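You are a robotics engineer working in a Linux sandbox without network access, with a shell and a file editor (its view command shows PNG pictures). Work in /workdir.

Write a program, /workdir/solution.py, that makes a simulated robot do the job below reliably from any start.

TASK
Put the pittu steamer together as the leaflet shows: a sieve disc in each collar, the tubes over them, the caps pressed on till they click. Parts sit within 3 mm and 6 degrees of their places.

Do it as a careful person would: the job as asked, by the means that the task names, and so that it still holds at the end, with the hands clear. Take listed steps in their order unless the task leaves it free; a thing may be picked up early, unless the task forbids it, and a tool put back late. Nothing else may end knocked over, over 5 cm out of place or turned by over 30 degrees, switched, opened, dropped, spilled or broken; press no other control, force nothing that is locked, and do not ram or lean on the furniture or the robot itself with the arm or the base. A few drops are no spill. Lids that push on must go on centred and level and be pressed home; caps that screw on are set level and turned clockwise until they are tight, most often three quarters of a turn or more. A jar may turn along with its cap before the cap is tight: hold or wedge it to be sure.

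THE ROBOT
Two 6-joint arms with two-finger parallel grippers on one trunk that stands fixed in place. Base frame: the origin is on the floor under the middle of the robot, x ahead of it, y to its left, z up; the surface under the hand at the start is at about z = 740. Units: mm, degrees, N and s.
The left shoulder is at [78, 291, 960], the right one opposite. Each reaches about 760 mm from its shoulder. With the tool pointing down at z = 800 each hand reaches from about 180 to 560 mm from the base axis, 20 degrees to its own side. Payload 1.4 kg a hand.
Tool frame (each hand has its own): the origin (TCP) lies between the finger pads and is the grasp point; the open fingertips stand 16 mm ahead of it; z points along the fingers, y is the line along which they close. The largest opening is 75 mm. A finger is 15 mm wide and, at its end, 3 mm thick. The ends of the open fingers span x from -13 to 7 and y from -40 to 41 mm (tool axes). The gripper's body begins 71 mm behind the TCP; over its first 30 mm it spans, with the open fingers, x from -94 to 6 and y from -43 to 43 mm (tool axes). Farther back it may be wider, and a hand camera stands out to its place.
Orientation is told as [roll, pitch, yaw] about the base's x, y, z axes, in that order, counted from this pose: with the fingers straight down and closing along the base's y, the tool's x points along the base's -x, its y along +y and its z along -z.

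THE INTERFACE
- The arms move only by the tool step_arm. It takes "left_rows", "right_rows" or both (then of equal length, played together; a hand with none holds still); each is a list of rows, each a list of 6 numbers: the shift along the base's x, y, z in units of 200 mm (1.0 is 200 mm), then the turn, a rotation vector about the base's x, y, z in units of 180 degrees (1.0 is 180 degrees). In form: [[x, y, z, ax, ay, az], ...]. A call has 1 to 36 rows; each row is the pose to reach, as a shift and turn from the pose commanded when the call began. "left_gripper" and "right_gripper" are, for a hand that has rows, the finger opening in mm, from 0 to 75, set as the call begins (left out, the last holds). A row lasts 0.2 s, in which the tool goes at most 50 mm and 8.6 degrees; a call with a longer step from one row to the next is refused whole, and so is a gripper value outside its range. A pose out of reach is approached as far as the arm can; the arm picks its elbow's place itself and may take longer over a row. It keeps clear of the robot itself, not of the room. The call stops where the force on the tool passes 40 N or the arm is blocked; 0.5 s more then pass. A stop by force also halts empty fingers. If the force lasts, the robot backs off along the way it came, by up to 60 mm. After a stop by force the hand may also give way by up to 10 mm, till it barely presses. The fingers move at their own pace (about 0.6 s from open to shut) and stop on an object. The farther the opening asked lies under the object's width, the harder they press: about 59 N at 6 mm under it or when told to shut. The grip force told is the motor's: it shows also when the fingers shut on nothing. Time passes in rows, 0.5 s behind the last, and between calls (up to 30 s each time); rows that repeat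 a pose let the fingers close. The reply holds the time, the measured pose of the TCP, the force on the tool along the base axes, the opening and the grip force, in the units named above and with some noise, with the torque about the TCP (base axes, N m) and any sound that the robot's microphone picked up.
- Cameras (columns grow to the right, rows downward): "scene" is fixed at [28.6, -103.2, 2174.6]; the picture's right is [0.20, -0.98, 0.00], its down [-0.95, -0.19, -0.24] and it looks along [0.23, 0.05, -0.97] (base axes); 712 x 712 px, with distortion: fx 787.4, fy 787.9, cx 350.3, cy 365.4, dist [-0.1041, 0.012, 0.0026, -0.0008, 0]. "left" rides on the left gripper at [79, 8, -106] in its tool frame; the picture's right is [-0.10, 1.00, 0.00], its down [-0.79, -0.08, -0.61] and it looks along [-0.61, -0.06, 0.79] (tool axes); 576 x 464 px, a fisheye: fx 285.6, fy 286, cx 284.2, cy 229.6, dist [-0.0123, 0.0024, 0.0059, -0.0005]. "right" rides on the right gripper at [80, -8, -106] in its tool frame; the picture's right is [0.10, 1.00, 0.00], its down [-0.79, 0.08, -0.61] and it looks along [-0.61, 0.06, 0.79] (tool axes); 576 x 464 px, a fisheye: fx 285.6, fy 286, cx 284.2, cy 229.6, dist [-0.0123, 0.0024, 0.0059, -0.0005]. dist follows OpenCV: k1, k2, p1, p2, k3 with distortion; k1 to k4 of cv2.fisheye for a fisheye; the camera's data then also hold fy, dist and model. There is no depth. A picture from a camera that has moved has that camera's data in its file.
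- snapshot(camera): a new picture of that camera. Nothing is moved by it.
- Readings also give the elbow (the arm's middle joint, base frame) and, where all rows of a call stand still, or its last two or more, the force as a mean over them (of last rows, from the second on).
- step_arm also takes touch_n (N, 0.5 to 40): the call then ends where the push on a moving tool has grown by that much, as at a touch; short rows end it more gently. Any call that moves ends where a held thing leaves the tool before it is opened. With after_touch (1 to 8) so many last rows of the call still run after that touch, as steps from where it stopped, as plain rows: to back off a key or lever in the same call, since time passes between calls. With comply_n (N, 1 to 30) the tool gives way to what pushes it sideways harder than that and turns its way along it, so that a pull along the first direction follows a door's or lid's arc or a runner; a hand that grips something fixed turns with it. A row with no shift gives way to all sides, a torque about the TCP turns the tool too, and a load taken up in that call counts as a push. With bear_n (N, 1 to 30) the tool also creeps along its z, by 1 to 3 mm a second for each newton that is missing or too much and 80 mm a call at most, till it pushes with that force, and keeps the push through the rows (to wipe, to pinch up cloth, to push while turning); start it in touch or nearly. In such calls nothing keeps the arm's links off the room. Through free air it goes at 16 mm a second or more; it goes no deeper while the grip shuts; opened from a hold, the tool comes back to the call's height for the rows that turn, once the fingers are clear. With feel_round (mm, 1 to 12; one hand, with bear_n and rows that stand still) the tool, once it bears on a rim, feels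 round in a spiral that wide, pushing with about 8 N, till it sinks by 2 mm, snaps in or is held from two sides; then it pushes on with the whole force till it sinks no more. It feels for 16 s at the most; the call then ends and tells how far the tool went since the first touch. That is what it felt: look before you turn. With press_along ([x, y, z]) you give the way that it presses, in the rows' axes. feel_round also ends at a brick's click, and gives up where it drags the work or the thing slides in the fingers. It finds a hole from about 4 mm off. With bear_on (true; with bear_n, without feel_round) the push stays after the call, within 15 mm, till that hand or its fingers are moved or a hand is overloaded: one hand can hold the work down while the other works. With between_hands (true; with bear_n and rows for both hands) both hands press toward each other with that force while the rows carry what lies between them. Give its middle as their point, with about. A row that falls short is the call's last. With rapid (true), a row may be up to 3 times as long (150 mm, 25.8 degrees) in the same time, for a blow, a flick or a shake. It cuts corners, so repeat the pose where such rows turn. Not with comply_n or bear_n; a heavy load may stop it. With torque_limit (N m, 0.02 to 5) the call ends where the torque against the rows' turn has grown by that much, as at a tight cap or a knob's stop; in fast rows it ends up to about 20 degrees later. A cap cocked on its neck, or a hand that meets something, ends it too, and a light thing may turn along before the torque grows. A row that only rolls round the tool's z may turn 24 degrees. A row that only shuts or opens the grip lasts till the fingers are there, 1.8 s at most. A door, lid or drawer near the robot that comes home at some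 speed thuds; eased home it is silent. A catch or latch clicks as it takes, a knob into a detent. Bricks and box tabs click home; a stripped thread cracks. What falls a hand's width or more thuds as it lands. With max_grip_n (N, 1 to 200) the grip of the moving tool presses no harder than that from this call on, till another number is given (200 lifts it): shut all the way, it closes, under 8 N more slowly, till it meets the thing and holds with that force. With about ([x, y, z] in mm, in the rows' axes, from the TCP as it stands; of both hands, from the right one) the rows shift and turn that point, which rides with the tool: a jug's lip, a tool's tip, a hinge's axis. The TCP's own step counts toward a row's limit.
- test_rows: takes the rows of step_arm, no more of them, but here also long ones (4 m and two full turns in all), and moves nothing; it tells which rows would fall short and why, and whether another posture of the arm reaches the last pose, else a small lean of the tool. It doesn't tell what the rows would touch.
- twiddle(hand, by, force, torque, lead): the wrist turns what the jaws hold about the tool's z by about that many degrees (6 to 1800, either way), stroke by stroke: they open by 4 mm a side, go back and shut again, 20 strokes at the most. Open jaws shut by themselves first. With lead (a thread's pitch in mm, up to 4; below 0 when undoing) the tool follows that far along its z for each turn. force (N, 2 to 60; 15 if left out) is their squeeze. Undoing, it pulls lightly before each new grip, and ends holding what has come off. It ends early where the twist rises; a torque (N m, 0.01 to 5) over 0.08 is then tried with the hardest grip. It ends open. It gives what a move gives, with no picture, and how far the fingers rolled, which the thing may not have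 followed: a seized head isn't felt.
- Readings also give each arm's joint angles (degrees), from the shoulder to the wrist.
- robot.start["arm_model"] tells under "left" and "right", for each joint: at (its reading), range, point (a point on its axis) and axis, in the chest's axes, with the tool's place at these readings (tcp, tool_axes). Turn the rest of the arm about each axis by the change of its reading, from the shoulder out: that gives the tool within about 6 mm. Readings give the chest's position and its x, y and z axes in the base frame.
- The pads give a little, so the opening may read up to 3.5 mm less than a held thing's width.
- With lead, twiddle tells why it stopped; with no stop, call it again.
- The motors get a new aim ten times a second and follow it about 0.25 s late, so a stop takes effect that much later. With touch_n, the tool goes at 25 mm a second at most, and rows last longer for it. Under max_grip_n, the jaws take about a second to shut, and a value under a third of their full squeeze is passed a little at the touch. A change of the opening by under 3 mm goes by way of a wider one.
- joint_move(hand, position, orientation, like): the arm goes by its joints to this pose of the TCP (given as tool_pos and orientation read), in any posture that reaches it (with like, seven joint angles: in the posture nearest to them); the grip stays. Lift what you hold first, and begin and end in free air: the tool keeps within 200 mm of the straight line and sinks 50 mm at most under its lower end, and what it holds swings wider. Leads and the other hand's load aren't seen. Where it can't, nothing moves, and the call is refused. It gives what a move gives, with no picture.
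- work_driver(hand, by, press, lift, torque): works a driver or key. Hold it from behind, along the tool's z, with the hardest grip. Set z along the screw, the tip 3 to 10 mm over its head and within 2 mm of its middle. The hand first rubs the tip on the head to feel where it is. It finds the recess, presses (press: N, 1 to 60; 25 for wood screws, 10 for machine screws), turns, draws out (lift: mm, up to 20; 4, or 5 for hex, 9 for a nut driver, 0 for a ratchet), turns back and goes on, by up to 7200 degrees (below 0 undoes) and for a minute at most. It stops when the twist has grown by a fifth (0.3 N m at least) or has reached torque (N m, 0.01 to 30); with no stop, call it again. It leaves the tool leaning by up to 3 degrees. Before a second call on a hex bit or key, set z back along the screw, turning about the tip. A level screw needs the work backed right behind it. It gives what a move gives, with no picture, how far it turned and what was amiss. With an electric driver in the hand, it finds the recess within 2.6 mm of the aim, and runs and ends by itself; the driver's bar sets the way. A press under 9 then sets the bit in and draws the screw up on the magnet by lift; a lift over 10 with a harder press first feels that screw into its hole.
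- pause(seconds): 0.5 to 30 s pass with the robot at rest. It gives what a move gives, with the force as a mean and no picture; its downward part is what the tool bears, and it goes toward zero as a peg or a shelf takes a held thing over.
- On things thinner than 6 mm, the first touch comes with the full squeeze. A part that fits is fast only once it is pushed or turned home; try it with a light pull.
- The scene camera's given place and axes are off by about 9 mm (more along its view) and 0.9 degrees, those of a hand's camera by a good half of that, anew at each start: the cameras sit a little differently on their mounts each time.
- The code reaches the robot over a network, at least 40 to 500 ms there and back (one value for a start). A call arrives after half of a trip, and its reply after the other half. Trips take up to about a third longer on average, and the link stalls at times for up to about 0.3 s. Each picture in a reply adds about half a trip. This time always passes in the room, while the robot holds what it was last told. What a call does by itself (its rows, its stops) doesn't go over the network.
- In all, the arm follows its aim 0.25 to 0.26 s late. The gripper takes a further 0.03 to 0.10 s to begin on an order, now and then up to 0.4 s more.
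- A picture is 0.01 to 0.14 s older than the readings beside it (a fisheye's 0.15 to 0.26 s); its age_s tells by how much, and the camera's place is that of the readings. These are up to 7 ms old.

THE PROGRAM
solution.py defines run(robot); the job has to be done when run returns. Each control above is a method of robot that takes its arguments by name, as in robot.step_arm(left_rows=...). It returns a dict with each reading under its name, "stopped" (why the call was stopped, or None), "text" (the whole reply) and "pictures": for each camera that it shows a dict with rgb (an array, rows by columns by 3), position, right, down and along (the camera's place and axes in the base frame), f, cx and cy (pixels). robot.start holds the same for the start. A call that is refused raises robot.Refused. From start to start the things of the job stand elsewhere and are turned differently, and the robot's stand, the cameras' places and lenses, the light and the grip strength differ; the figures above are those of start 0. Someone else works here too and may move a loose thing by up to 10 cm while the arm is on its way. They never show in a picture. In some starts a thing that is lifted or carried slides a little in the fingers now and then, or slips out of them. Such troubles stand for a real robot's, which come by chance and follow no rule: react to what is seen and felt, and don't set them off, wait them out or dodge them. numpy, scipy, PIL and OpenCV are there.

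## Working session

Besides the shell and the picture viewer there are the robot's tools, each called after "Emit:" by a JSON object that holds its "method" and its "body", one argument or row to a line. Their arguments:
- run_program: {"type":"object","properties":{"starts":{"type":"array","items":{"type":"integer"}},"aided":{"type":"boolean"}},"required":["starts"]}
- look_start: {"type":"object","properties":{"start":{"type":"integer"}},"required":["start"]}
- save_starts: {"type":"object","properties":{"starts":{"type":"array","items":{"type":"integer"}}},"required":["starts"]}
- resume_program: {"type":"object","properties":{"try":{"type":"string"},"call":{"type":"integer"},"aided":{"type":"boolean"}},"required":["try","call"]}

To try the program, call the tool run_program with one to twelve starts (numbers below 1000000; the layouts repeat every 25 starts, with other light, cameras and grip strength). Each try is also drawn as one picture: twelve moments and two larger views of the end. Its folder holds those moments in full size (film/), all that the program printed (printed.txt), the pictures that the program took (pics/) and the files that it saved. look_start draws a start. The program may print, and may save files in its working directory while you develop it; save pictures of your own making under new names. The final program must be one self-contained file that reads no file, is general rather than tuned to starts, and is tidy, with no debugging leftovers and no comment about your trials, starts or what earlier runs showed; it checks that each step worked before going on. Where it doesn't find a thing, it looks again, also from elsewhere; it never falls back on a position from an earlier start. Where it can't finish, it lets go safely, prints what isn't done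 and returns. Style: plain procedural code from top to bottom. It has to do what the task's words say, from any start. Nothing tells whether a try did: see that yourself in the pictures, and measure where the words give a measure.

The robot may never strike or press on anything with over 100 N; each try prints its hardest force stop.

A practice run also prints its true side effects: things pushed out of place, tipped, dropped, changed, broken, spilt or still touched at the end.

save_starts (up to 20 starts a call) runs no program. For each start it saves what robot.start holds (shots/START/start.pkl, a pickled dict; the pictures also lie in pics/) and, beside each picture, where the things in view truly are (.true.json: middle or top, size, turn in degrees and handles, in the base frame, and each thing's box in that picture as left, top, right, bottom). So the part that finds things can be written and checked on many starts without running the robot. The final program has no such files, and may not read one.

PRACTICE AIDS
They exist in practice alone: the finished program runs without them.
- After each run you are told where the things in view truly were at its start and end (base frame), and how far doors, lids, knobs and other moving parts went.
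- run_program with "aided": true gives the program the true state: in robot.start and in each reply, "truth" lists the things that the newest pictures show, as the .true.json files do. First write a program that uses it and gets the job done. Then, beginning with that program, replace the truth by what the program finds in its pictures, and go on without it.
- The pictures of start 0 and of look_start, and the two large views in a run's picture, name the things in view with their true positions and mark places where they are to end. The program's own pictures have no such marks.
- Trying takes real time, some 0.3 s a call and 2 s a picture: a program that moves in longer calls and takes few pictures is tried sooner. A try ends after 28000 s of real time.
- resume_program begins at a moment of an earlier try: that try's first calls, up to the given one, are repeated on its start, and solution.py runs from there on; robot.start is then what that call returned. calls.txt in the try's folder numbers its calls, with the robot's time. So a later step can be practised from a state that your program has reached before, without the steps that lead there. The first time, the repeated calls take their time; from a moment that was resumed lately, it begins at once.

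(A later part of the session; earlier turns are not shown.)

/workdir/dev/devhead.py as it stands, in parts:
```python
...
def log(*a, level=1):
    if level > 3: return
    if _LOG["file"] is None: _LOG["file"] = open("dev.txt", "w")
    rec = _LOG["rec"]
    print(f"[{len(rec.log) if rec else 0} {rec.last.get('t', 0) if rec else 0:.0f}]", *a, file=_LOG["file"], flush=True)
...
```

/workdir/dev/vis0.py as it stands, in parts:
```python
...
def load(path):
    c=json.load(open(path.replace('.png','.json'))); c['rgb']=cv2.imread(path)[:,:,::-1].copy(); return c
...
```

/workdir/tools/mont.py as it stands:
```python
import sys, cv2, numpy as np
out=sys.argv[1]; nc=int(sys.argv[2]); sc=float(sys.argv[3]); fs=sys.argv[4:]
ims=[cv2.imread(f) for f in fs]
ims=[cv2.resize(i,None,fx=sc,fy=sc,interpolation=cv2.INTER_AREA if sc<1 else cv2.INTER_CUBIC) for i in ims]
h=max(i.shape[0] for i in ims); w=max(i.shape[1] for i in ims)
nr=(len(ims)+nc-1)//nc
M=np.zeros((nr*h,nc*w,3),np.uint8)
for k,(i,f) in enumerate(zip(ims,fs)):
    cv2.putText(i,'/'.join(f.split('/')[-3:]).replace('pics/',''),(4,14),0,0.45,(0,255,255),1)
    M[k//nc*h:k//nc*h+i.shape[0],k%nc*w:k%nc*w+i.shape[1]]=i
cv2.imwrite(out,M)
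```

```bash
cd /workdir && grep -n "PLAN" runs/012_start17/dev.txt | cut -c1-200; awk '/PLAN tube/{f=1} f' runs/012_start17/dev.txt | grep -v "glide\|route" | cut -c1-200 | sed -n '1,40p;/PLAN cap/,+52p' | head -130
```

```text
61:[20 59] PLAN lid {'cost': np.float64(14.3), 'arm': 'left', 'part': None, 'seat': None, 'lean': 26, 'side': -1, 'pick_yaw': np.float64(330.7), 'place_yaw': np.float64(-61.6)}
111:[47 122] PLAN disc {'cost': np.float64(14.0), 'arm': 'left', 'part': None, 'seat': None, 'lean': 26, 'side': 0, 'pick_yaw': np.float64(-12.2), 'place_yaw': np.float64(-37.4)}
156:[71 180] PLAN disc {'cost': np.float64(13.6), 'arm': 'left', 'part': None, 'seat': None, 'lean': 26, 'side': 0, 'pick_yaw': np.float64(2.2), 'place_yaw': np.float64(-46.7)}
203:[97 244] PLAN disc {'cost': np.float64(35.7), 'arm': 'left', 'part': None, 'seat': None, 'lean': 45, 'side': 0, 'pick_yaw': np.float64(52.2), 'place_yaw': np.float64(-40.8)}
262:[129 320] PLAN tube {'cost': np.float64(-139.7), 'arm': 'left', 'part': None, 'seat': None, 'lean': 39, 'side': 0, 'pick_yaw': np.float64(-64.6), 'place_yaw': np.float64(-37.4)}
307:[153 378] PLAN tube {'cost': np.float64(-88.0), 'arm': 'right', 'part': None, 'seat': None, 'lean': 45, 'side': 0, 'pick_yaw': np.float64(-11.7), 'place_yaw': np.float64(66.9)}
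376:[189 468] PLAN tube {'cost': np.float64(-118.1), 'arm': 'right', 'part': None, 'seat': None, 'lean': 33, 'side': 0, 'pick_yaw': np.float64(-9.0), 'place_yaw': np.float64(42.2)}
459:[230 564] PLAN cap {'cost': np.float64(-143.9), 'arm': 'right', 'part': None, 'seat': None, 'lean': 33, 'side': 0, 'pick_yaw': np.float64(-0.5), 'place_yaw': np.float64(22.2)}
519:[259 635] PLAN cap {'cost': np.float64(-143.3), 'arm': 'right', 'part': None, 'seat': None, 'lean': 33, 'side': 0, 'pick_yaw': np.float64(-0.8), 'place_yaw': np.float64(32.2)}
577:[287 702] PLAN cap {'cost': np.float64(-129.2), 'arm': 'right', 'part': None, 'seat': None, 'lean': 18, 'side': 0, 'pick_yaw': np.float64(-18.4), 'place_yaw': np.float64(27.2)}
[129 320] PLAN tube {'cost': np.float64(-139.7), 'arm': 'left', 'part': None, 'seat': None, 'lean': 39, 'side': 0, 'pick_yaw': np.float64(-64.6), 'place_yaw': np.float64(-37.4)}
[131 329]   look tube [ 321.   -248.43  740.  ] tilt 0.0 True 0.8 2.6 | true ([321.0, -250.0], [740.0, 865.0], 0)
[133 333]   look tube [ 320.93 -248.46  740.  ] tilt 0.0 True 0.75 6.4 | true ([321.0, -250.0], [740.0, 865.0], 0)
[133 333]   settle 0 [-0.7   0.13 -0.52] 0.18
[134 336]   gripped 53.2 52.3 [ 0.94 -0.61  0.17]
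[136 339]   look tube [ 322.22 -248.67  792.2 ] tilt 0.5 True 0.58 0.3 | true ([324.0, -250.0], [793.0, 918.0], 0)
[136 339]   in hand 53.2 [ 0.65 -0.08 -0.3   0.15 -0.36 -0.2 ]
[138 347]   look tube [487.64 -32.4  873.36] tilt 0.2 True 0.76 0.3 | true ([491.0, -31.0], [874.0, 1000.0], 0)
[138 347]   look lid [488.28 -81.08 813.94] tilt 0.3 True 0.78 11.6 | true ([490.0, -82.0], [814.0, 840.0], 0)
[140 351]   look tube [487.29 -29.14 848.34] tilt 0.4 True 0.73 0.1 | true ([488.0, -32.0], [848.0, 974.0], 0)
[140 351]   look lid [488.36 -81.06 813.92] tilt 0.2 True 0.81 10.3 | true ([490.0, -82.0], [814.0, 840.0], 0)
[140 351]   line 0 [ 5.79 -0.83] gap 10.3 tilt 1.5 0.71
[141 354]   line 1 [-0.22  1.57] gap 12.6 tilt 0.55 0.72
[142 356]   line 2 [1.7  0.53] gap 11.5 tilt 0.89 0.76
[143 358]   line 3 [ 0.11 -0.12] gap 12.3 tilt 0.75 0.73
[143 358]   lined True [0. 0.] [ 1.99 -1.7  27.77]
[144 362]   tapped [-1.14  0.56  9.64] [ 0.1 -0.9 -1.6]
[145 362]   look tube [488.63 -28.44 832.93] tilt 1.4 True 0.73 0.4 | true ([492.0, -31.0], [831.0, 958.0], 2)
[145 362]   look lid [488.33 -81.08 813.93] tilt 0.2 True 0.75 6.2 | true ([490.0, -82.0], [814.0, 840.0], 0)
[145 362]   tapped [-0.72  1.25  9.09] [ 0.1 -0.9 -1.6]
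[146 366]   down [0.53 0.39 2.32] [-1.8  1.5 -0.8]
[147 368]   push 5 lead [-0.    1.88  1.3   3.21  0.26 -0.16] force [-5.   3.4 -0.7] moved [-0.11  0.08 -0.01  0.13  0.03 -0.08] None [] ['stopped', 'text', 't', 'truth', 'pictures']
[147 368]   pushed [0.36 0.65 1.53] [-5.   3.4 -0.7]
[148 370]   push 10 lead [-0.    3.75  2.59  6.36  0.52 -0.3 ] force [ 0.  -0.3  6.9] moved [ 0.01  0.17 -0.06  0.19 -0.03 -0.14] None [] ['stopped', 'text', 't', 'truth', 'pictures']
[148 370]   pushed [-0.6   1.25 -0.04] [ 0.  -0.3  6.9]
[149 372]   push 2 lead [-0.    0.75  0.52  1.25  0.1  -0.06] force [ 0.1  0.  -0.3] moved [-0.05 -0.18 -0.08 -0.05 -0.03  0.19] None [] ['stopped', 'text', 't', 'truth', 'pictures']
[150 372]   look tube [489.65 -27.93 823.48] tilt 1.5 True 0.69 0.2 | true ([493.0, -31.0], [824.0, 951.0], 1)
[150 372]   look lid [488.34 -81.07 813.92] tilt 0.2 True 0.82 8.1 | true ([490.0, -82.0], [814.0, 840.0], 0)
[150 372]   eased [0.3  0.8  1.09] [ 0.1  0.  -0.3]
[153 378]   look lid [488.46 -81.2  813.95] tilt 0.2 True 0.69 9.3 | true ([490.0, -82.0], [814.0, 840.0], 0)
[153 378]   look tube [490.79 -29.21 823.53] tilt 0.0 True 0.71 3.8 | true ([492.0, -30.0], [824.0, 949.0], 0)
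[153 378]   left [ 0.86 -0.02  0.16]
[153 378] PLAN tube {'cost': np.float64(-88.0), 'arm': 'right', 'part': None, 'seat': None, 'lean': 45, 'side': 0, 'pick_yaw': np.float64(-11.7), 'place_yaw': np.float64(66.9)}
[157 396]   look tube [ 513.87 -394.61  739.99] tilt 0.0 True 0.7 10.7 | true ([515.0, -396.0], [740.0, 865.0], 0)
[159 401]   look tube [ 515.25 -391.63  739.99] tilt 0.0 True 0.75 38.4 | true ([515.0, -396.0], [740.0, 865.0], 0)
[159 401]   settle 0 [ 1.47  4.64 -0.35] 0.18
[160 404]   settle 1 [1.09 0.63 0.04] 0.11
[161 406]   gripped 53.4 52.2 [-0.99  1.16  0.73]
[163 409]   look tube [ 510.57 -392.72  784.42] tilt 0.3 True 0.73 1.5 | true ([513.0, -394.0], [785.0, 911.0], 1)
[163 409]   in hand 53.4 [-1.49 -0.38  0.5   0.11 -0.94 -0.08]
[230 564] PLAN cap {'cost': np.float64(-143.9), 'arm': 'right', 'part': None, 'seat': None, 'lean': 33, 'side': 0, 'pick_yaw': np.float64(-0.5), 'place_yaw': np.float64(22.2)}
[232 574]   look cap [ 420.22 -302.62  740.  ] tilt 0.0 True 0.82 15.5 | true ([420.0, -305.0], [740.0, 771.0], 0)
[234 579]   look cap [ 420.26 -302.73  740.  ] tilt 0.0 True 0.68 2.6 | true ([420.0, -305.0], [740.0, 771.0], 0)
[234 579]   settle 0 [ 1.95 -0.46 -0.57] 0.11
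[235 582]   settle 1 [ 0.61  0.04 -1.36] 0.39
[236 583]   gripped 18.2 52.0 [ 0.43 -0.19  1.46]
[238 587]   look cap [ 420.89 -302.76  780.33] tilt 0.3 True 0.79 0.2 | true ([421.0, -305.0], [781.0, 813.0], 0)
[238 587]   in hand 18.2 [ 0.22  0.14  1.57 -0.11  0.91  0.1 ]
[240 596]   look cap [ 532.74 -105.64  978.46] tilt 0.2 True 0.73 0.3 | true ([532.0, -107.0], [977.0, 1009.0], 1)
[240 596]   look lid [488.87 -79.4  814.02] tilt 0.1 None 0.84 4.4 | true ([490.0, -82.0], [814.0, 840.0], 0)
[240 596]   look tube [ 534.15 -106.51  823.78] tilt 0.3 True 0.55 9.8 | true ([534.0, -109.0], [824.0, 949.0], 0)
[242 600]   look cap [ 533.89 -107.75  962.14] tilt 0.1 True 0.66 0.3 | true ([535.0, -114.0], [963.0, 995.0], 1)
[242 600]   look lid [488.97 -79.36 814.07] tilt 0.1 None 0.84 4.4 | true ([490.0, -82.0], [814.0, 840.0], 0)
[242 600]   look tube [ 533.34 -105.2   823.74] tilt 0.4 True 0.69 36.1 | true ([534.0, -109.0], [824.0, 949.0], 0)
[242 600]   line 0 [-1.77  3.42] gap 13.5 tilt 1.58 1.91
[243 603]   line 1 [0.69 0.92] gap 7.2 tilt 0.04 0.22
[244 606]   line 2 [-0.16 -0.86] gap 7.9 tilt 0.33 0.18
[245 608]   line 3 [1.45 1.14] gap 7.1 tilt 0.13 0.21
[246 610]   line 4 [0.44 0.1 ] gap 8.2 tilt 0.11 0.17
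[246 610]   lined True [0. 0.] [-0.35  0.   19.2 ]
[247 613]   tapped [0.33 0.15 3.51] [2.  0.6 0.2]
[248 613]   look cap [ 533.05 -105.4   941.21] tilt 0.7 True 0.6 0.3 | true ([533.0, -109.0], [941.0, 972.0], 0)
[248 613]   look lid [488.94 -79.35 814.06] tilt 0.1 None 0.84 4.4 | true ([490.0, -82.0], [814.0, 840.0], 0)
[248 613]   look tube [ 533.85 -105.34  823.74] tilt 0.4 True 0.58 7.1 | true ([533.0, -109.0], [824.0, 950.0], 0)
[248 613]   tapped [-0.9   0.72  3.37] [2.  0.6 0.2]
[249 617]   down [ 0.06  0.99 -0.07] [-0.5 -0.9 -0.2]
[250 619]   push 5 lead [-0.    1.77  1.28  3.05 -0.01  0.03] force [-3.6 -1.3  0.2] moved [-0.06  0.25 -0.24  0.4   0.04  0.02] None [] ['stopped', 'text', 't', 'truth', 'pictures']
[250 619]   pushed [-0.17  0.18 -0.01] [-3.6 -1.3  0.2]
[251 620]   push 10 lead [-0.    3.53  2.55  6.   -0.03  0.06] force [-0.2  0.1  7.4] moved [ 0.08  0.18  0.02  0.2   0.01 -0.03] None ['heard: snap'] ['stopped', 'text', 't', 'heard', 'truth', 'pictu
[251 620]   pushed [-1.35  0.36 -2.01] [-0.2  0.1  7.4]
[252 622]   push 15 lead [-0.    5.29  3.81  8.85 -0.05  0.09] force [ 0.5 -0.3 12.3] moved [ 0.05 -0.06  0.35  0.21  0.06  0.03] None [] ['stopped', 'text', 't', 'truth', 'pictures']
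[252 622]   pushed [-3.42 -0.19 -3.64] [ 0.5 -0.3 12.3]
[253 624]   push 20 lead [-0.    7.02  5.05 11.55 -0.08  0.12] force [ 0.6 -0.5 17. ] moved [-0.01  0.12  0.1   0.08 -0.09 -0.02] None [] ['stopped', 'text', 't', 'truth', 'pictures']
[253 624]   pushed [-4.16 -0.62 -5.43] [ 0.6 -0.5 17. ]
[254 626]   push 25 lead [-0.    8.76  6.28 14.24 -0.07  0.14] force [ 3.1  1.1 23.7] moved [-0.04  0.16  0.18  0.17 -0.1  -0.05] None [] ['stopped', 'text', 't', 'truth', 'pictures']
[254 626]   pushed [-5.52 -1.51 -8.12] [ 3.1  1.1 23.7]
[255 629]   push 2 lead [-0.    0.7   0.5   1.11 -0.    0.01] force [-1.7 -1.5  2.3] moved [-0.11 -0.4  -0.52 -0.79  0.1   0.05] None [] ['stopped', 'text', 't', 'truth', 'pictures']
[256 629]   look cap [ 532.34 -105.14  935.46] tilt 0.8 True 0.62 0.3 | true ([534.0, -109.0], [938.0, 969.0], 0)
[256 629]   look lid [488.99 -79.32 814.06] tilt 0.2 None 0.84 4.4 | true ([490.0, -82.0], [814.0, 841.0], 0)
[256 629]   look tube [ 533.87 -105.26  823.79] tilt 0.4 True 0.49 0.9 | true ([534.0, -109.0], [824.0, 950.0], 0)
[256 629]   eased [-0.93  0.18 -2.64] [-1.7 -1.5  2.3]
[259 635]   look lid [488.97 -79.31 814.07] tilt 0.2 None 0.84 4.4 | true ([490.0, -82.0], [814.0, 840.0], 0)
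[259 635]   look tube [ 533.75 -105.13  823.77] tilt 0.5 True 0.51 4.7 | true ([534.0, -109.0], [824.0, 949.0], 0)
[259 635]   look cap [ 533.55 -105.01  937.95] tilt 0.1 True 0.64 2.1 | true ([534.0, -109.0], [938.0, 969.0], 0)
[259 635]   left [0.76 0.45 0.13]
[259 635] PLAN cap {'cost': np.float64(-143.3), 'arm': 'right', 'part': None, 'seat': None, 'lean': 33, 'side': 0, 'pick_yaw': np.float64(-0.8), 'place_yaw': np.float64(32.2)}
[261 644]   look cap [ 527.15 -306.33  740.  ] tilt 0.0 True 0.83 22.2 | true ([527.0, -309.0], [740.0, 771.0], 0)
[263 648]   look cap [ 527.27 -306.55  740.  ] tilt 0.0 True 0.72 23.2 | true ([527.0, -309.0], [740.0, 771.0], 0)
[263 648]   settle 0 [-0.24 -1.64 -0.42] 0.2
[264 651]   settle 1 [-0.44 -1.51 -0.63] 0.41
[265 653]   settle 2 [-0.45 -1.18 -0.73] 0.65
[266 655]   gripped 17.8 52.2 [ 0.92 -1.12  0.41]
[268 658]   look cap [ 528.14 -305.19  779.29] tilt 0.6 True 0.8 0.9 | true ([528.0, -308.0], [780.0, 812.0], 0)
[287 702] PLAN cap {'cost': np.float64(-129.2), 'arm': 'right', 'part': None, 'seat': None, 'lean': 18, 'side': 0, 'pick_yaw': np.float64(-18.4), 'place_yaw': np.float64(27.2)}
[290 712]   look cap [ 407.16 -415.55  740.  ] tilt 0.0 True 0.91 2.3 | true ([406.0, -418.0], [740.0, 771.0], 0)
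[292 717]   look cap [ 407.28 -415.61  740.  ] tilt 0.0 True 0.8 4.0 | true ([406.0, -418.0], [740.0, 771.0], 0)
[292 717]   settle 0 [ 3.24 -1.24  0.06] 0.73
[293 720]   settle 1 [ 3.03 -1.14  0.31] 0.6
[294 722]   settle 2 [-0.18  0.35 -0.09] 0.36
[295 724]   gripped 18.2 52.3 [ 0.37 -0.04 -0.13]
[297 727]   look cap [ 410.23 -416.77  781.11] tilt 0.4 True 0.83 0.3 | true ([409.0, -419.0], [782.0, 814.0], 1)
[297 727]   in hand 18.2 [ 0.54  0.07  0.45  0.12  0.45 -0.32]
[299 736]   look cap [ 444.9  -101.43  976.68] tilt 0.4 True 0.67 0.7 | true ([444.0, -103.0], [976.0, 1008.0], 0)
[299 736]   look lid [489.27 -79.21 814.09] tilt 0.2 None 0.84 4.4 | true ([490.0, -82.0], [814.0, 840.0], 0)
[299 736]   look tube [ 444.18 -103.2   823.54] tilt 0.1 True 0.45 5.2 | true ([444.0, -106.0], [824.0, 949.0], 0)
[301 740]   look cap [ 443.26 -104.2   959.69] tilt 0.2 True 0.76 0.1 | true ([445.0, -109.0], [960.0, 992.0], 1)
[301 740]   look lid [489.49 -79.23 814.08] tilt 0.2 None 0.84 4.4 | true ([490.0, -82.0], [814.0, 840.0], 0)
[301 740]   look tube [ 443.91 -103.01  823.53] tilt 0.1 True 0.6 9.9 | true ([444.0, -106.0], [824.0, 949.0], 0)
[301 740]   line 0 [-0.4   2.34] gap 11.2 tilt 1.35 1.31
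[302 743]   line 1 [0.55 0.7 ] gap 6.5 tilt 0.06 0.16
[303 745]   line 2 [-0.38  0.3 ] gap 7.2 tilt 0.14 0.19
[303 745]   lined True [0. 0.] [ 0.48 -0.17 18.2 ]
[304 748]   tapped [0.43 0.03 2.08] [-5.8 -3.  -4.1]
[305 748]   look cap [ 443.98 -103.05  939.64] tilt 1.2 True 0.83 0.2 | true ([444.0, -105.0], [939.0, 971.0], 1)
[305 748]   look lid [489.31 -79.21 814.08] tilt 0.2 None 0.84 4.4 | true ([490.0, -82.0], [814.0, 840.0], 0)
[305 748]   look tube [ 444.   -103.11  823.57] tilt 0.2 True 0.66 2.6 | true ([444.0, -106.0], [824.0, 950.0], 0)
[305 748]   tapped [-0.1   0.55  1.88] [-5.8 -3.  -4.1]
[306 752]   down [0.27 0.72 0.39] [-0.9 -0.2 -1.1]
[307 754]   push 5 lead [-0.    1.48  1.03  1.06  0.08 -0.02] force [-1.8 -1.5  1.8] moved [-0.03  0.11  0.01  0.08  0.   -0.03] None [] ['stopped', 'text', 't', 'truth', 'pictures']
[307 754]   pushed [0.35 0.45 0.32] [-1.8 -1.5  1.8]
[308 756]   push 10 lead [-0.    2.95  2.05  2.06  0.15 -0.03] force [-1.8 -0.7  5.2] moved [ 0.05  0.26 -0.03  0.17  0.14  0.04] None ['heard: snap'] ['stopped', 'text', 't', 'heard', 'truth', 'pictu
[308 756]   pushed [-0.39  0.57 -0.94] [-1.8 -0.7  5.2]
[309 758]   push 15 lead [-0.    4.42  3.06  2.93  0.2  -0.04] force [ 0.   0.6 13.7] moved [-0.01 -0.03  0.24 -0.11 -0.03 -0.11] None [] ['stopped', 'text', 't', 'truth', 'pictures']
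[309 758]   pushed [-1.29  0.08 -1.88] [ 0.   0.6 13.7]
[310 760]   push 20 lead [-0.    5.89  4.07  3.85  0.26 -0.05] force [ 0.7  0.1 17.8] moved [0.04 0.07 0.01 0.12 0.02 0.04] None [] ['stopped', 'text', 't', 'truth', 'pictures']
[310 760]   pushed [-1.54  0.24 -2.42] [ 0.7  0.1 17.8]
[311 762]   push 25 lead [-0.    7.35  5.08  4.67  0.32 -0.06] force [ 0.1  0.2 22.3] moved [ 0.06  0.19  0.26  0.25 -0.04  0.04] None [] ['stopped', 'text', 't', 'truth', 'pictures']
[311 762]   pushed [-3.96 -0.34 -5.19] [ 0.1  0.2 22.3]
[312 764]   push 2 lead [-0.    0.58  0.4   0.34  0.03 -0.01] force [ 0.4 -0.8  2.5] moved [ 0.02 -0.38 -0.51 -0.31  0.04  0.04] None [] ['stopped', 'text', 't', 'truth', 'pictures']
[313 764]   look cap [ 442.41 -102.05  936.14] tilt 1.3 True 0.85 0.2 | true ([444.0, -106.0], [938.0, 969.0], 0)
```

View /workdir/runs/012_start17/film.png

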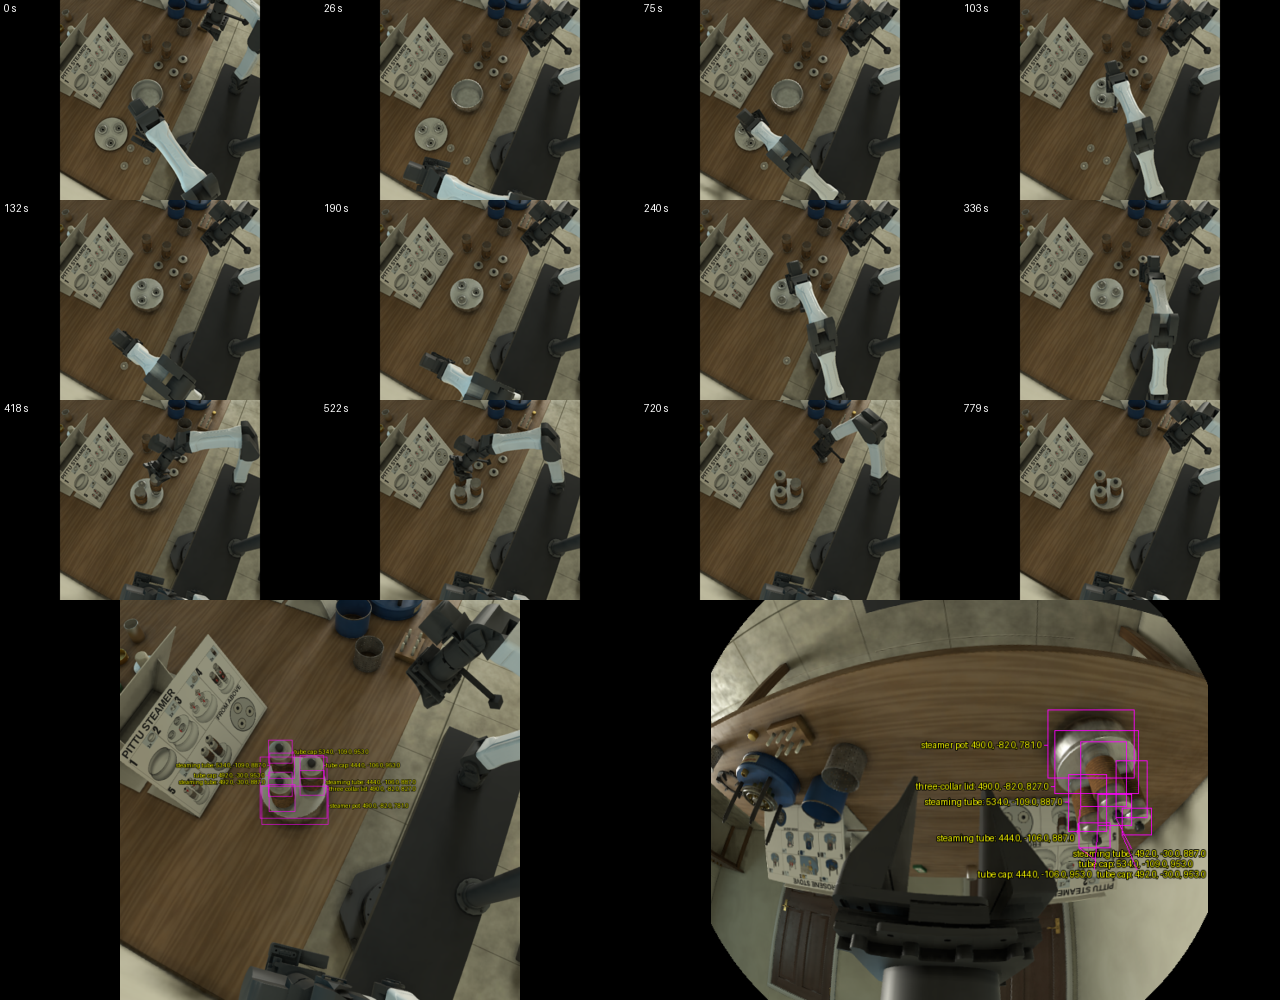

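```bash
cd /workdir && for s in 13 5; do echo == $s; grep -c . runs/012_start$s/dev.txt; grep "PLAN\|lined\|STOP\|left \[\|fail" runs/012_start$s/dev.txt | cut -c1-200; tail -12 runs/012_start$s/dev.txt | cut -c1-250; done; grep "lined\|tapped\|left \[\|heard" runs/012_start17/dev.txt | cut -c1-150; python - <<'E'
import pickle
L=pickle.load(open('/workdir/runs/012_start17/log.pkl','rb'))
for i,(n,k,r) in enumerate(L):
    if 'heard' in r: print(i+1,n,repr(r['heard']))
E
```

```text
== 13
368
[20 59] PLAN lid {'cost': np.float64(2.6), 'arm': 'left', 'part': None, 'seat': None, 'lean': 18, 'side': 1, 'pick_yaw': np.float64(-13.9), 'place_yaw': np.float64(-42.5)}
[37 104]   lined True [0. 0.] [ 2.68 -2.3  21.09]
[46 121]   left [ 0.21 -0.79 -0.01]
[46 121] PLAN disc {'cost': np.float64(7.4), 'arm': 'left', 'part': None, 'seat': None, 'lean': 18, 'side': 0, 'pick_yaw': np.float64(-23.3), 'place_yaw': np.float64(-36.5)}
[62 164]   lined True [0. 0.] [ 0.9  -1.2  10.66]
[71 181]   left [ 0.11  0.38 -0.04]
[71 181] PLAN disc {'cost': np.float64(7.5), 'arm': 'left', 'part': None, 'seat': None, 'lean': 18, 'side': 0, 'pick_yaw': np.float64(7.0), 'place_yaw': np.float64(-46.0)}
[86 223]   lined True [0. 0.] [ 0.93 -1.32 10.79]
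[95 240]   left [ 0.27 -0.8   0.03]
[95 240] PLAN disc {'cost': np.float64(24.2), 'arm': 'left', 'part': None, 'seat': None, 'lean': 39, 'side': 0, 'pick_yaw': np.float64(-27.8), 'place_yaw': np.float64(-45.3)}
[109 276]   lined True [0. 0.] [ 1.76 -1.45 13.54]
[118 294]   lined True [0. 0.] [ 0.87 -1.02 11.32]
[124 306]   lined True [1.1 0. ] [ 2.09 -1.4  13.56]
[131 321]   lined True [-0.89  0.65] [ 0.17 -0.78 11.93]
[138 335]   lined True [ 0.34 -1.05] [ 2.21 -2.99 15.57]
[143 345]   lined True [0.34 1.05] [1.25 0.09 9.72]
[149 357]   lined True [-0.89 -0.65] [ 0.64 -2.04 12.36]
[155 369]   lined True [2.2 0. ] [ 3.83 -1.14 13.48]
[160 378]   lined True [-1.98  0.95] [-1.1   0.43  8.44]
[169 395]   left [ 0.57 -0.84  0.27]
[169 395] PLAN tube {'cost': inf}
[164 387]   push 5 lead [-0.    1.86  1.28  3.4   0.11 -0.04] force [-0.5  0.7  4.1] moved [ 0.04  0.11 -0.04  0.23  0.02  0.03] None [] ['stopped', 'text', 't', 'truth', 'pictures']
[164 387]   pushed [-1.82 -0.25  0.62] [-0.5  0.7  4.1]
[165 389]   push 2 lead [-0.    0.74  0.51  1.35  0.04 -0.01] force [-0.1  0.9  1.3] moved [-0.1  -0.1   0.03 -0.13 -0.1   0.  ] None [] ['stopped', 'text', 't', 'truth', 'pictures']
[166 389]   look disc [436.53 -82.   836.06] tilt 0.9 True 0.84 15.1 | true ([439.0, -83.0], [835.0, 858.0], 1)
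[166 389]   look lid [422.51 -32.58 813.96] tilt 0.5 True 0.77 6.6 | true ([423.0, -32.0], [814.0, 840.0], 0)
[166 389]   eased [-1.38  0.09  0.97] [-0.1  0.9  1.3]
[168 395]   glide l 8 push [-0.8 -1.  -1.   1.  -0.5 -0.7] miss [ 0.14 -0.38  0.08 -0.02  0.08  0.03]
[169 395]   look lid [422.53 -32.66 813.96] tilt 0.5 True 0.86 3.9 | true ([423.0, -32.0], [814.0, 840.0], 0)
[169 395]   look disc [438.92 -82.81 835.67] tilt 0.2 True 0.71 8.5 | true ([439.0, -83.0], [835.0, 857.0], 0)
[169 395]   left [ 0.57 -0.84  0.27]
[169 395] PLAN tube {'cost': inf}
[169 395] cpu 35.33002473
== 5
292
[20 56] PLAN lid {'cost': np.float64(12.7), 'arm': 'left', 'part': None, 'seat': None, 'lean': 26, 'side': -1, 'pick_yaw': np.float64(375.6), 'place_yaw': np.float64(-60.9)}
[38 98]   lined True [0. 0.] [ 1.25 -1.18 15.01]
[42 103]   lined True [0. 0.] [ 1.02 -1.48 15.39]
[52 120]   lined True [1.1 0. ] [ 2.42 -1.13 15.97]
[58 130]   lined True [-0.89  0.65] [ 0.41 -0.72 14.77]
[64 139]   lined True [ 0.34 -1.05] [ 0.79 -2.09 12.39]
[73 153]   left [-0.23 -0.91  0.01]
[73 153] PLAN disc {'cost': np.float64(12.8), 'arm': 'left', 'part': None, 'seat': None, 'lean': 26, 'side': 0, 'pick_yaw': np.float64(-55.9), 'place_yaw': np.float64(-36.8)}
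[86 185]   lined True [0. 0.] [ 0.45 -1.03  8.67]
[95 198]   left [-0.11 -0.48 -0.08]
[95 198] PLAN disc {'cost': np.float64(20.2), 'arm': 'left', 'part': None, 'seat': None, 'lean': 26, 'side': 0, 'pick_yaw': np.float64(-65.3), 'place_yaw': np.float64(-46.0)}
[110 241]   lined True [0. 0.] [ 1.56 -2.29 15.24]
[119 255]   left [ 0.41 -0.81  0.08]
[119 255] PLAN disc {'cost': np.float64(30.6), 'arm': 'left', 'part': None, 'seat': None, 'lean': 45, 'side': 0, 'pick_yaw': np.float64(-70.7), 'place_yaw': np.float64(-40.2)}
[137 296]   lined True [0. 0.] [ 1.8  -2.05 17.03]
[146 310]   left [-0.5  -1.3   0.16]
[146 310] PLAN tube {'cost': inf}
[141 303]   push 5 lead [-0.    2.18  1.42  4.25  0.13 -0.03] force [-0.1  1.   3.7] moved [ 0.05  0.11  0.07  0.13 -0.03 -0.04] None [] ['stopped', 'text', 't', 'truth', 'pictures']
[141 303]   pushed [-0.88 -0.86 -0.04] [-0.1  1.   3.7]
[142 305]   push 2 lead [-0.    0.87  0.56  1.69  0.05 -0.01] force [-5.2  4.6  0.9] moved [ 0.04 -0.04 -0.08 -0.08  0.02  0.03] None [] ['stopped', 'text', 't', 'truth', 'pictures']
[143 305]   look disc [ 538.86 -106.47  836.36] tilt 0.6 True 0.84 3.2 | true ([540.0, -104.0], [835.0, 858.0], 1)
[143 305]   look lid [495.71 -78.39 814.19] tilt 0.3 True 0.8 10.0 | true ([496.0, -76.0], [814.0, 840.0], 0)
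[143 305]   eased [-0.72 -0.72  1.3 ] [-5.2  4.6  0.9]
[145 310]   glide l 8 push [-0.8 -1.  -1.   1.  -0.6 -0.6] miss [ 0.07  0.25  0.71 -0.04 -0.06  0.03]
[146 310]   look lid [495.74 -78.51 814.18] tilt 0.3 True 0.85 8.6 | true ([496.0, -76.0], [814.0, 840.0], 0)
[146 310]   look disc [ 539.5  -106.9   835.61] tilt 0.2 True 0.64 9.6 | true ([540.0, -104.0], [835.0, 857.0], 0)
[146 310]   left [-0.5  -1.3   0.16]
[146 310] PLAN tube {'cost': inf}
[146 310] cpu 41.078536467
[38 105]   lined True [0. 0.] [ 0.99 -1.46 14.05]
[39 108]   tapped [-1.03  0.23  4.05] [-4.6  2.6 -3.1]
[40 108]   tapped [-0.93 -0.06  4.09] [-4.6  2.6 -3.1]
[47 122]   left [-0.69 -0.44 -0.06]
[62 163]   lined True [0. 0.] [ 1.27 -0.77 10.16]
[63 166]   tapped [-0.18  0.66  0.07] [-0.9  1.4  1. ]
[64 166]   tapped [0.14 0.39 0.25] [-0.9  1.4  1. ]
[71 180]   left [ 1.02 -0.24  0.05]
[88 227]   lined True [0. 0.] [ 0.72 -0.73 11.01]
[89 230]   tapped [-0.75  0.48  1.56] [ 3.3 -4.   2. ]
[90 230]   tapped [-0.35  1.25  1.17] [ 3.3 -4.   2. ]
[97 244]   left [ 0.89 -0.15  0.03]
[120 304]   lined True [0. 0.] [ 0.56 -0.76  9.9 ]
[121 307]   tapped [-0.81  0.06  0.32] [-2.3  2.8 -0.9]
[122 307]   tapped [-1.07  0.23  1.52] [-2.3  2.8 -0.9]
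[129 320]   left [-0.14 -0.83  0.06]
[143 358]   lined True [0. 0.] [ 1.99 -1.7  27.77]
[144 362]   tapped [-1.14  0.56  9.64] [ 0.1 -0.9 -1.6]
[145 362]   tapped [-0.72  1.25  9.09] [ 0.1 -0.9 -1.6]
[153 378]   left [ 0.86 -0.02  0.16]
[169 427]   lined True [0. 0.] [ 1.86  0.52 22.4 ]
[170 431]   tapped [ 0.78 -0.12 17.25] [-3.9 -1.7  0.8]
[171 431]   tapped [ 2.53 -1.92 17.51] [-3.9 -1.7  0.8]
[179 448]   lined True [0. 0.] [ 2.73  0.66 25.  ]
[180 452]   tapped [-0.46  0.49  9.47] [-3.6  0.  -3.1]
[181 452]   tapped [-1.5   1.13  9.31] [-3.6  0.  -3.1]
[189 468]   left [-0.18  1.69  0.14]
[207 519]   lined True [0. 0.] [ 1.69  0.11 21.76]
[208 522]   tapped [ 2.71  1.67 21.81] [-2.4 -0.9 -0.9]
[209 522]   tapped [ 2.42  1.47 21.77] [-2.4 -0.9 -0.9]
[215 535]   lined True [0. 0.] [ 2.05  1.14 24.91]
[216 538]   tapped [ 3.62  2.33 21.76] [-4.6 -0.5 -1.7]
[217 538]   tapped [ 3.46  2.25 20.96] [-4.6 -0.5 -1.7]
[220 545]   lined True [1.1 0. ] [ 2.61  0.22 23.05]
[221 548]   tapped [ 0.09 -0.93 10.32] [-3.5 -1.  -1.9]
[222 548]   tapped [ 0.12 -0.76 10.14] [-3.5 -1.  -1.9]
[230 564]   left [0.14 0.12 0.07]
[246 610]   lined True [0. 0.] [-0.35  0.   19.2 ]
[247 613]   tapped [0.33 0.15 3.51] [2.  0.6 0.2]
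[248 613]   tapped [-0.9   0.72  3.37] [2.  0.6 0.2]
[251 620]   push 10 lead [-0.    3.53  2.55  6.   -0.03  0.06] force [-0.2  0.1  7.4] moved [ 0.08  0.18  0.02  0.2   0.01 -0.03] None ['heard: snap']
[259 635]   left [0.76 0.45 0.13]
[274 676]   lined True [0. 0.] [ 0.11 -0.11 18.47]
[275 680]   tapped [1.38 0.68 1.31] [-2.  -1.1 -2.5]
[276 680]   tapped [0.43 0.26 0.83] [-2.  -1.1 -2.5]
[287 702]   left [ 0.27 -0.77 -0.03]
[303 745]   lined True [0. 0.] [ 0.48 -0.17 18.2 ]
[304 748]   tapped [0.43 0.03 2.08] [-5.8 -3.  -4.1]
[305 748]   tapped [-0.1   0.55  1.88] [-5.8 -3.  -4.1]
[308 756]   push 10 lead [-0.    2.95  2.05  2.06  0.15 -0.03] force [-1.8 -0.7  5.2] moved [ 0.05  0.26 -0.03  0.17  0.14  0.04] None ['heard: snap']
[316 770]   left [-2.42 -1.81 -0.6 ]
251 step_arm 'snap'
275 step_arm 'snap'
308 step_arm 'snap'
```

```bash
cd /workdir && awk '/^\[19[7-9] |^\[2[01][0-9] |^\[22[0-2] /' runs/012_start17/dev.txt | cut -c1-170 | grep -v "look lid"; echo; awk '/^\[1[0-6][0-9] /' runs/012_start13/dev.txt | grep "lined\|tapped\|look disc" | cut -c1-150
```

```text
[197 494]   glide r 11 push [ 0.2  1.  -1.   1.   0.1  0.2] miss [-0.06  0.05 -0.63  0.23 -0.09 -0.07]
[198 494]   look tube [ 647.98 -392.35  795.28] tilt 6.9 True 0.73 17.0 | true ([650.0, -398.0], [791.0, 917.0], 1)
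[198 494]   in hand 58.3 [-0.94 -0.04 -3.8   0.53  6.86 -0.54]
[198 494]   route 2 940 20 29
[199 503]   glide r 29 push [ 1.  1.  1. -1. -1. -1.] miss [ 0.18  0.07  0.04 -0.18 -0.18  0.15]
[200 503]   look tube [ 531.37 -105.04  871.9 ] tilt 0.5 True 0.8 10.1 | true ([531.0, -111.0], [866.0, 1000.0], 7)
[201 507]   glide r 7 push [-1.   0.6  1.  -1.   0.8 -0.4] miss [ 0.11 -0.19 -0.2   0.03 -0.18  0.1 ]
[202 507]   look tube [ 533.58 -105.22  853.1 ] tilt 0.4 True 0.73 4.7 | true ([534.0, -113.0], [847.0, 981.0], 8)
[202 507]   line 0 [ 2.93 -0.04] gap 14.1 tilt 1.32 0.9
[203 510]   glide r 3 push [ 0.  0.  1. -1.  1.  0.] miss [-0.05 -0.08  0.1  -0.2  -0.17 -0.02]
[203 510]   line 1 [-0.26 -0.59] gap 6.4 tilt 0.15 0.05
[204 512]   glide r 2 push [0. 0. 0. 1. 1. 0.] miss [ 0.03 -0.03  0.07 -0.26 -0.12  0.03]
[204 512]   line 2 [-0.08 -0.79] gap 6.3 tilt 0.15 0.09
[205 514]   glide r 2 push [0. 0. 0. 1. 1. 0.] miss [-0.13  0.05 -0.12 -0.06 -0.09 -0.05]
[205 514]   line 3 [-0.84  0.62] gap 6.1 tilt 0.14 0.16
[206 517]   glide r 2 push [ 0.  0.  0.  1. -1.  0.] miss [ 0.06 -0.05  0.05 -0.09  0.19  0.12]
[206 517]   line 4 [-0.49  0.68] gap 6.2 tilt 0.1 0.18
[207 519]   glide r 2 push [ 0.  0.  0.  0. -1.  0.] miss [ 0.01  0.01 -0.04  0.04  0.13 -0.07]
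[207 519]   line 5 [-0.26  0.38] gap 6.3 tilt 0.09 0.15
[207 519]   lined True [0. 0.] [ 1.69  0.11 21.76]
[208 522]   glide r 8 push [0. 1. 0. 0. 0. 0.] miss [-0.06 -1.66 -0.07 -0.39 -0.27 -0.08]
[208 522]   tapped [ 2.71  1.67 21.81] [-2.4 -0.9 -0.9]
[209 522]   look tube [ 535.82 -104.86  845.3 ] tilt 1.0 True 0.72 8.9 | true ([535.0, -112.0], [839.0, 972.0], 7)
[209 522]   tapped [ 2.42  1.47 21.77] [-2.4 -0.9 -0.9]
[210 525]   glide r 2 push [ 0. -1.  0.  0.  0.  0.] miss [ 0.14 -0.16 -0.04 -0.02  0.08  0.08]
[211 525]   look tube [ 536.38 -104.97  848.79] tilt 1.2 True 0.75 13.7 | true ([535.0, -112.0], [843.0, 977.0], 7)
[211 525]   line 0 [-0.79 -0.6 ] gap 9.8 tilt 0.23 0.17
[212 528]   glide r 2 push [0.  0.  0.  1.  0.9 0. ] miss [-0.15 -0.02  0.05  0.64  0.1   0.01]
[212 528]   line 1 [3.13 1.44] gap 7.7 tilt 0.57 0.17
[213 530]   glide r 2 push [ 0.  0.  0. -1. -1.  0.] miss [-0.02 -0.02  0.03 -0.05 -0.34 -0.03]
[213 530]   line 2 [ 0.49 -1.14] gap 9.5 tilt 0.41 0.19
[214 532]   glide r 2 push [0. 0. 0. 0. 1. 0.] miss [-0.02  0.02 -0.05  0.04  0.17 -0.03]
[214 532]   line 3 [-0.41  0.81] gap 9.3 tilt 0.05 0.21
[215 535]   glide r 2 push [ 0.  0.  0.  0. -1.  0.] miss [ 0.04  0.01 -0.   -0.03 -0.01  0.04]
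[215 535]   line 4 [ 0.07 -0.42] gap 9.4 tilt 0.23 0.16
[215 535]   lined True [0. 0.] [ 2.05  1.14 24.91]
[216 538]   glide r 9 push [0. 1. 0. 0. 0. 0.] miss [-0.02 -1.67  0.12 -0.64 -0.19 -0.  ]
[216 538]   tapped [ 3.62  2.33 21.76] [-4.6 -0.5 -1.7]
[217 538]   look tube [ 536.86 -104.07  844.49] tilt 3.6 True 0.78 93.0 | true ([535.0, -112.0], [840.0, 971.0], 6)
[217 538]   tapped [ 3.46  2.25 20.96] [-4.6 -0.5 -1.7]
[218 541]   glide r 2 push [ 0. -1.  0.  0.  0.  0.] miss [-0.07  0.12 -0.09  0.02 -0.08  0.01]
[219 541]   look tube [ 537.03 -104.33  845.84] tilt 3.7 True 0.71 7.3 | true ([535.0, -112.0], [842.0, 974.0], 6)
[219 541]   line 0 [-0.99 -1.46] gap 6.8 tilt 3.02 2.73
[220 545]   glide r 4 push [ 1.  1. -1.  1.  1.  0.] miss [-0.07 -0.27  0.59 -0.49 -0.02 -0.03]
[220 545]   line 1 [0.19 0.39] gap 7.6 tilt 0.2 0.27
[220 545]   lined True [1.1 0. ] [ 2.61  0.22 23.05]
[221 548]   glide r 8 push [0. 1. 0. 0. 0. 0.] miss [-0.03 -0.42 -0.03 -0.06 -0.01  0.  ]
[221 548]   tapped [ 0.09 -0.93 10.32] [-3.5 -1.  -1.9]
[222 548]   look tube [ 533.52 -107.08  833.67] tilt 0.4 True 0.75 8.8 | true ([534.0, -111.0], [831.0, 958.0], 1)
[222 548]   tapped [ 0.12 -0.76 10.14] [-3.5 -1.  -1.9]

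[103 259]   look disc [627.67   0.94 777.24] tilt 0.8 True 0.77 0.5 | true ([628.0, 0.0], [778.0, 800.0], 0)
[105 267]   look disc [437.76 -83.54 875.49] tilt 0.7 True 0.71 1.4 | true ([436.0, -85.0], [876.0, 898.0], 1)
[107 270]   look disc [438.59 -79.65 850.25] tilt 0.2 True 0.78 0.3 | true ([441.0, -79.0], [848.0, 871.0], 0)
[109 276]   lined True [0. 0.] [ 1.76 -1.45 13.54]
[110 279]   tapped [ 0.37 -0.17  4.88] [-4.6  2.6  0.9]
[111 279]   look disc [438.19 -82.44 840.42] tilt 0.3 True 0.63 0.5 | true ([438.0, -85.0], [840.0, 863.0], 0)
[111 279]   tapped [-0.81 -1.39  5.1 ] [-4.6  2.6  0.9]
[113 283]   look disc [438.55 -84.98 846.86] tilt 1.2 True 0.71 8.6 | true ([439.0, -86.0], [847.0, 870.0], 1)
[118 294]   lined True [0. 0.] [ 0.87 -1.02 11.32]
[119 298]   tapped [-0.52  0.76  0.96] [-3.9  2.9 -0.9]
[120 298]   look disc [438.01 -81.49 837.84] tilt 0.4 True 0.84 44.5 | true ([438.0, -82.0], [835.0, 858.0], 1)
[120 298]   tapped [-0.42  0.23  1.95] [-3.9  2.9 -0.9]
[122 301]   look disc [439.18 -83.11 847.78] tilt 0.8 True 0.75 15.8 | true ([440.0, -84.0], [847.0, 870.0], 1)
[124 306]   lined True [1.1 0. ] [ 2.09 -1.4  13.56]
[125 310]   tapped [0.58 1.02 1.93] [-4.3  4.4  0.5]
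[126 310]   look disc [438.59 -80.91 837.67] tilt 0.5 True 0.87 9.3 | true ([439.0, -81.0], [835.0, 858.0], 1)
[126 310]   tapped [0.15 0.96 1.93] [-4.3  4.4  0.5]
[128 313]   look disc [439.95 -82.52 847.49] tilt 0.7 True 0.72 14.0 | true ([440.0, -83.0], [846.0, 870.0], 2)
[131 321]   lined True [-0.89  0.65] [ 0.17 -0.78 11.93]
[132 324]   tapped [-1.35  0.44  2.33] [-1.6  1.2  0.8]
[133 324]   look disc [436.74 -81.36 838.  ] tilt 0.6 True 0.86 16.5 | true ([438.0, -81.0], [835.0, 858.0], 1)
[133 324]   tapped [-1.55  0.88  1.91] [-1.6  1.2  0.8]
[135 328]   look disc [438.62 -83.25 849.09] tilt 0.8 True 0.72 14.8 | true ([440.0, -83.0], [848.0, 872.0], 2)
[138 335]   lined True [ 0.34 -1.05] [ 2.21 -2.99 15.57]
[139 338]   tapped [ 1.48 -1.96  6.19] [-5.4  6.8  0.2]
[140 338]   look disc [439.5  -83.84 841.51] tilt 0.5 True 0.72 13.2 | true ([440.0, -85.0], [840.0, 863.0], 1)
[140 338]   tapped [ 0.91 -2.12  6.01] [-5.4  6.8  0.2]
[142 342]   look disc [439.84 -84.87 845.07] tilt 2.4 True 0.72 32.6 | true ([440.0, -86.0], [845.0, 868.0], 2)
[143 345]   lined True [0.34 1.05] [1.25 0.09 9.72]
[144 348]   tapped [0.09 1.17 1.13] [-4.5  3.7 -0.8]
[145 348]   look disc [438.51 -81.04 838.14] tilt 0.2 True 0.88 35.7 | true ([439.0, -81.0], [835.0, 858.0], 0)
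[145 348]   tapped [0.07 1.23 2.29] [-4.5  3.7 -0.8]
[147 351]   look disc [439.64 -82.54 847.94] tilt 1.9 True 0.8 26.9 | true ([441.0, -83.0], [848.0, 871.0], 1)
[149 357]   lined True [-0.89 -0.65] [ 0.64 -2.04 12.36]
[150 360]   tapped [ 0.01 -0.64  5.16] [-2.6  3.2  2.9]
[151 360]   look disc [438.36 -82.56 840.64] tilt 0.2 True 0.79 1.9 | true ([440.0, -84.0], [840.0, 862.0], 1)
[151 360]   tapped [-0.38 -0.8   5.03] [-2.6  3.2  2.9]
[153 364]   look disc [439.63 -83.79 848.41] tilt 0.5 True 0.81 1.2 | true ([441.0, -85.0], [848.0, 871.0], 1)
[155 369]   lined True [2.2 0. ] [ 3.83 -1.14 13.48]
[156 372]   tapped [ 2.64 -0.31  5.44] [-1.9  1.8  2.5]
[157 372]   look disc [440.99 -82.22 840.88] tilt 0.7 True 0.78 0.1 | true ([443.0, -84.0], [840.0, 863.0], 1)
[157 372]   tapped [ 2.67 -0.47  5.52] [-1.9  1.8  2.5]
[159 376]   look disc [442.02 -83.41 845.58] tilt 0.9 True 0.78 4.7 | true ([444.0, -84.0], [845.0, 868.0], 1)
[160 378]   lined True [-1.98  0.95] [-1.1   0.43  8.44]
[161 382]   tapped [-1.53  1.09  1.75] [-3.9  5.1  0.1]
[162 382]   look disc [436.79 -80.73 837.29] tilt 1.1 True 0.86 24.7 | true ([438.0, -82.0], [835.0, 859.0], 1)
[162 382]   tapped [-1.72  1.21  1.55] [-3.9  5.1  0.1]
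[166 389]   look disc [436.53 -82.   836.06] tilt 0.9 True 0.84 15.1 | true ([439.0, -83.0], [835.0, 858.0], 1)
[169 395]   look disc [438.92 -82.81 835.67] tilt 0.2 True 0.71 8.5 | true ([439.0, -83.0], [835.0, 857.0], 0)
```

```bash
cd /workdir && ls runs/012_start17 | tr '\n' ' '; python tools/mont.py view/a.jpg 2 0.6 runs/012_start17/o209.jpg runs/012_start17/o171.jpg runs/012_start17/o248.jpg runs/012_start13/o111.jpg
```

```text
calls.txt dev.txt film film.png log.pkl map.png o022.jpg o024.jpg o029.jpg o031.jpg o033.jpg o040.jpg o044.jpg o047.jpg o049.jpg o051.jpg o055.jpg o057.jpg o059.jpg o064.jpg o068.jpg o071.jpg o073.jpg o075.jpg o079.jpg o082.jpg o084.jpg o090.jpg o094.jpg o097.jpg o100.jpg o102.jpg o105.jpg o107.jpg o109.jpg o122.jpg o126.jpg o129.jpg o131.jpg o133.jpg o136.jpg o138.jpg o140.jpg o145.jpg o150.jpg o153.jpg o157.jpg o159.jpg o163.jpg o165.jpg o167.jpg o171.jpg o173.jpg o181.jpg o186.jpg o189.jpg o191.jpg o193.jpg o198.jpg o200.jpg o202.jpg o209.jpg o211.jpg o217.jpg o219.jpg o222.jpg o227.jpg o230.jpg o232.jpg o234.jpg o238.jpg o240.jpg o242.jpg o248.jpg o256.jpg o259.jpg o261.jpg o263.jpg o268.jpg o270.jpg o272.jpg o276.jpg o284.jpg o287.jpg o290.jpg o292.jpg o297.jpg o299.jpg o301.jpg o305.jpg o313.jpg o316.jpg pics printed.txt solution.py 
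```

```bash
cd /workdir && awk '/^\[(19[0-8]) /' runs/012_start17/dev.txt | cut -c1-170; python tools/mont.py view/a.jpg 2 0.6 runs/012_start17/o193.jpg runs/012_start17/o198.jpg runs/012_start17/o202.jpg runs/012_start17/o222.jpg
```

```text
[190 478]   glide r 30 push [-1.   1.  -1.  -1.   0.7  0.6] miss [ 0.06  0.85 -1.08  0.59  0.07 -0.06]
[191 478]   look tube [ 651.54 -388.55  740.  ] tilt 0.0 True 0.82 33.9 | true ([649.0, -395.0], [740.0, 865.0], 0)
[192 482]   glide r 11 push [ 1.   0.8  1.  -1.   1.   1. ] miss [ 0.07  0.4  -0.13 -0.28 -0.06  0.04]
[193 482]   look tube [ 648.92 -391.37  740.  ] tilt 0.0 True 0.71 43.4 | true ([649.0, -395.0], [740.0, 865.0], 0)
[193 482]   settle 0 [-4.14 -4.46  3.27] 0.17
[194 486]   glide r 3 push [-1. -1.  1. -1. -1. -1.] miss [-0.08  0.76 -0.32  0.18 -0.1  -0.3 ]
[194 486]   settle 1 [0.99 0.6  5.97] 0.66
[195 488]   glide r 2 push [ 0. -1.  1. -1.  1.  1.] miss [ 0.07  0.24 -0.2   0.16  0.13 -0.05]
[195 488]   settle 2 [0.49 1.2  1.51] 0.26
[196 490]   gripped 58.3 51.9 [-0.83  1.09 -0.79]
[197 494]   glide r 11 push [ 0.2  1.  -1.   1.   0.1  0.2] miss [-0.06  0.05 -0.63  0.23 -0.09 -0.07]
[198 494]   look tube [ 647.98 -392.35  795.28] tilt 6.9 True 0.73 17.0 | true ([650.0, -398.0], [791.0, 917.0], 1)
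[198 494]   in hand 58.3 [-0.94 -0.04 -3.8   0.53  6.86 -0.54]
[198 494]   route 2 940 20 29
```

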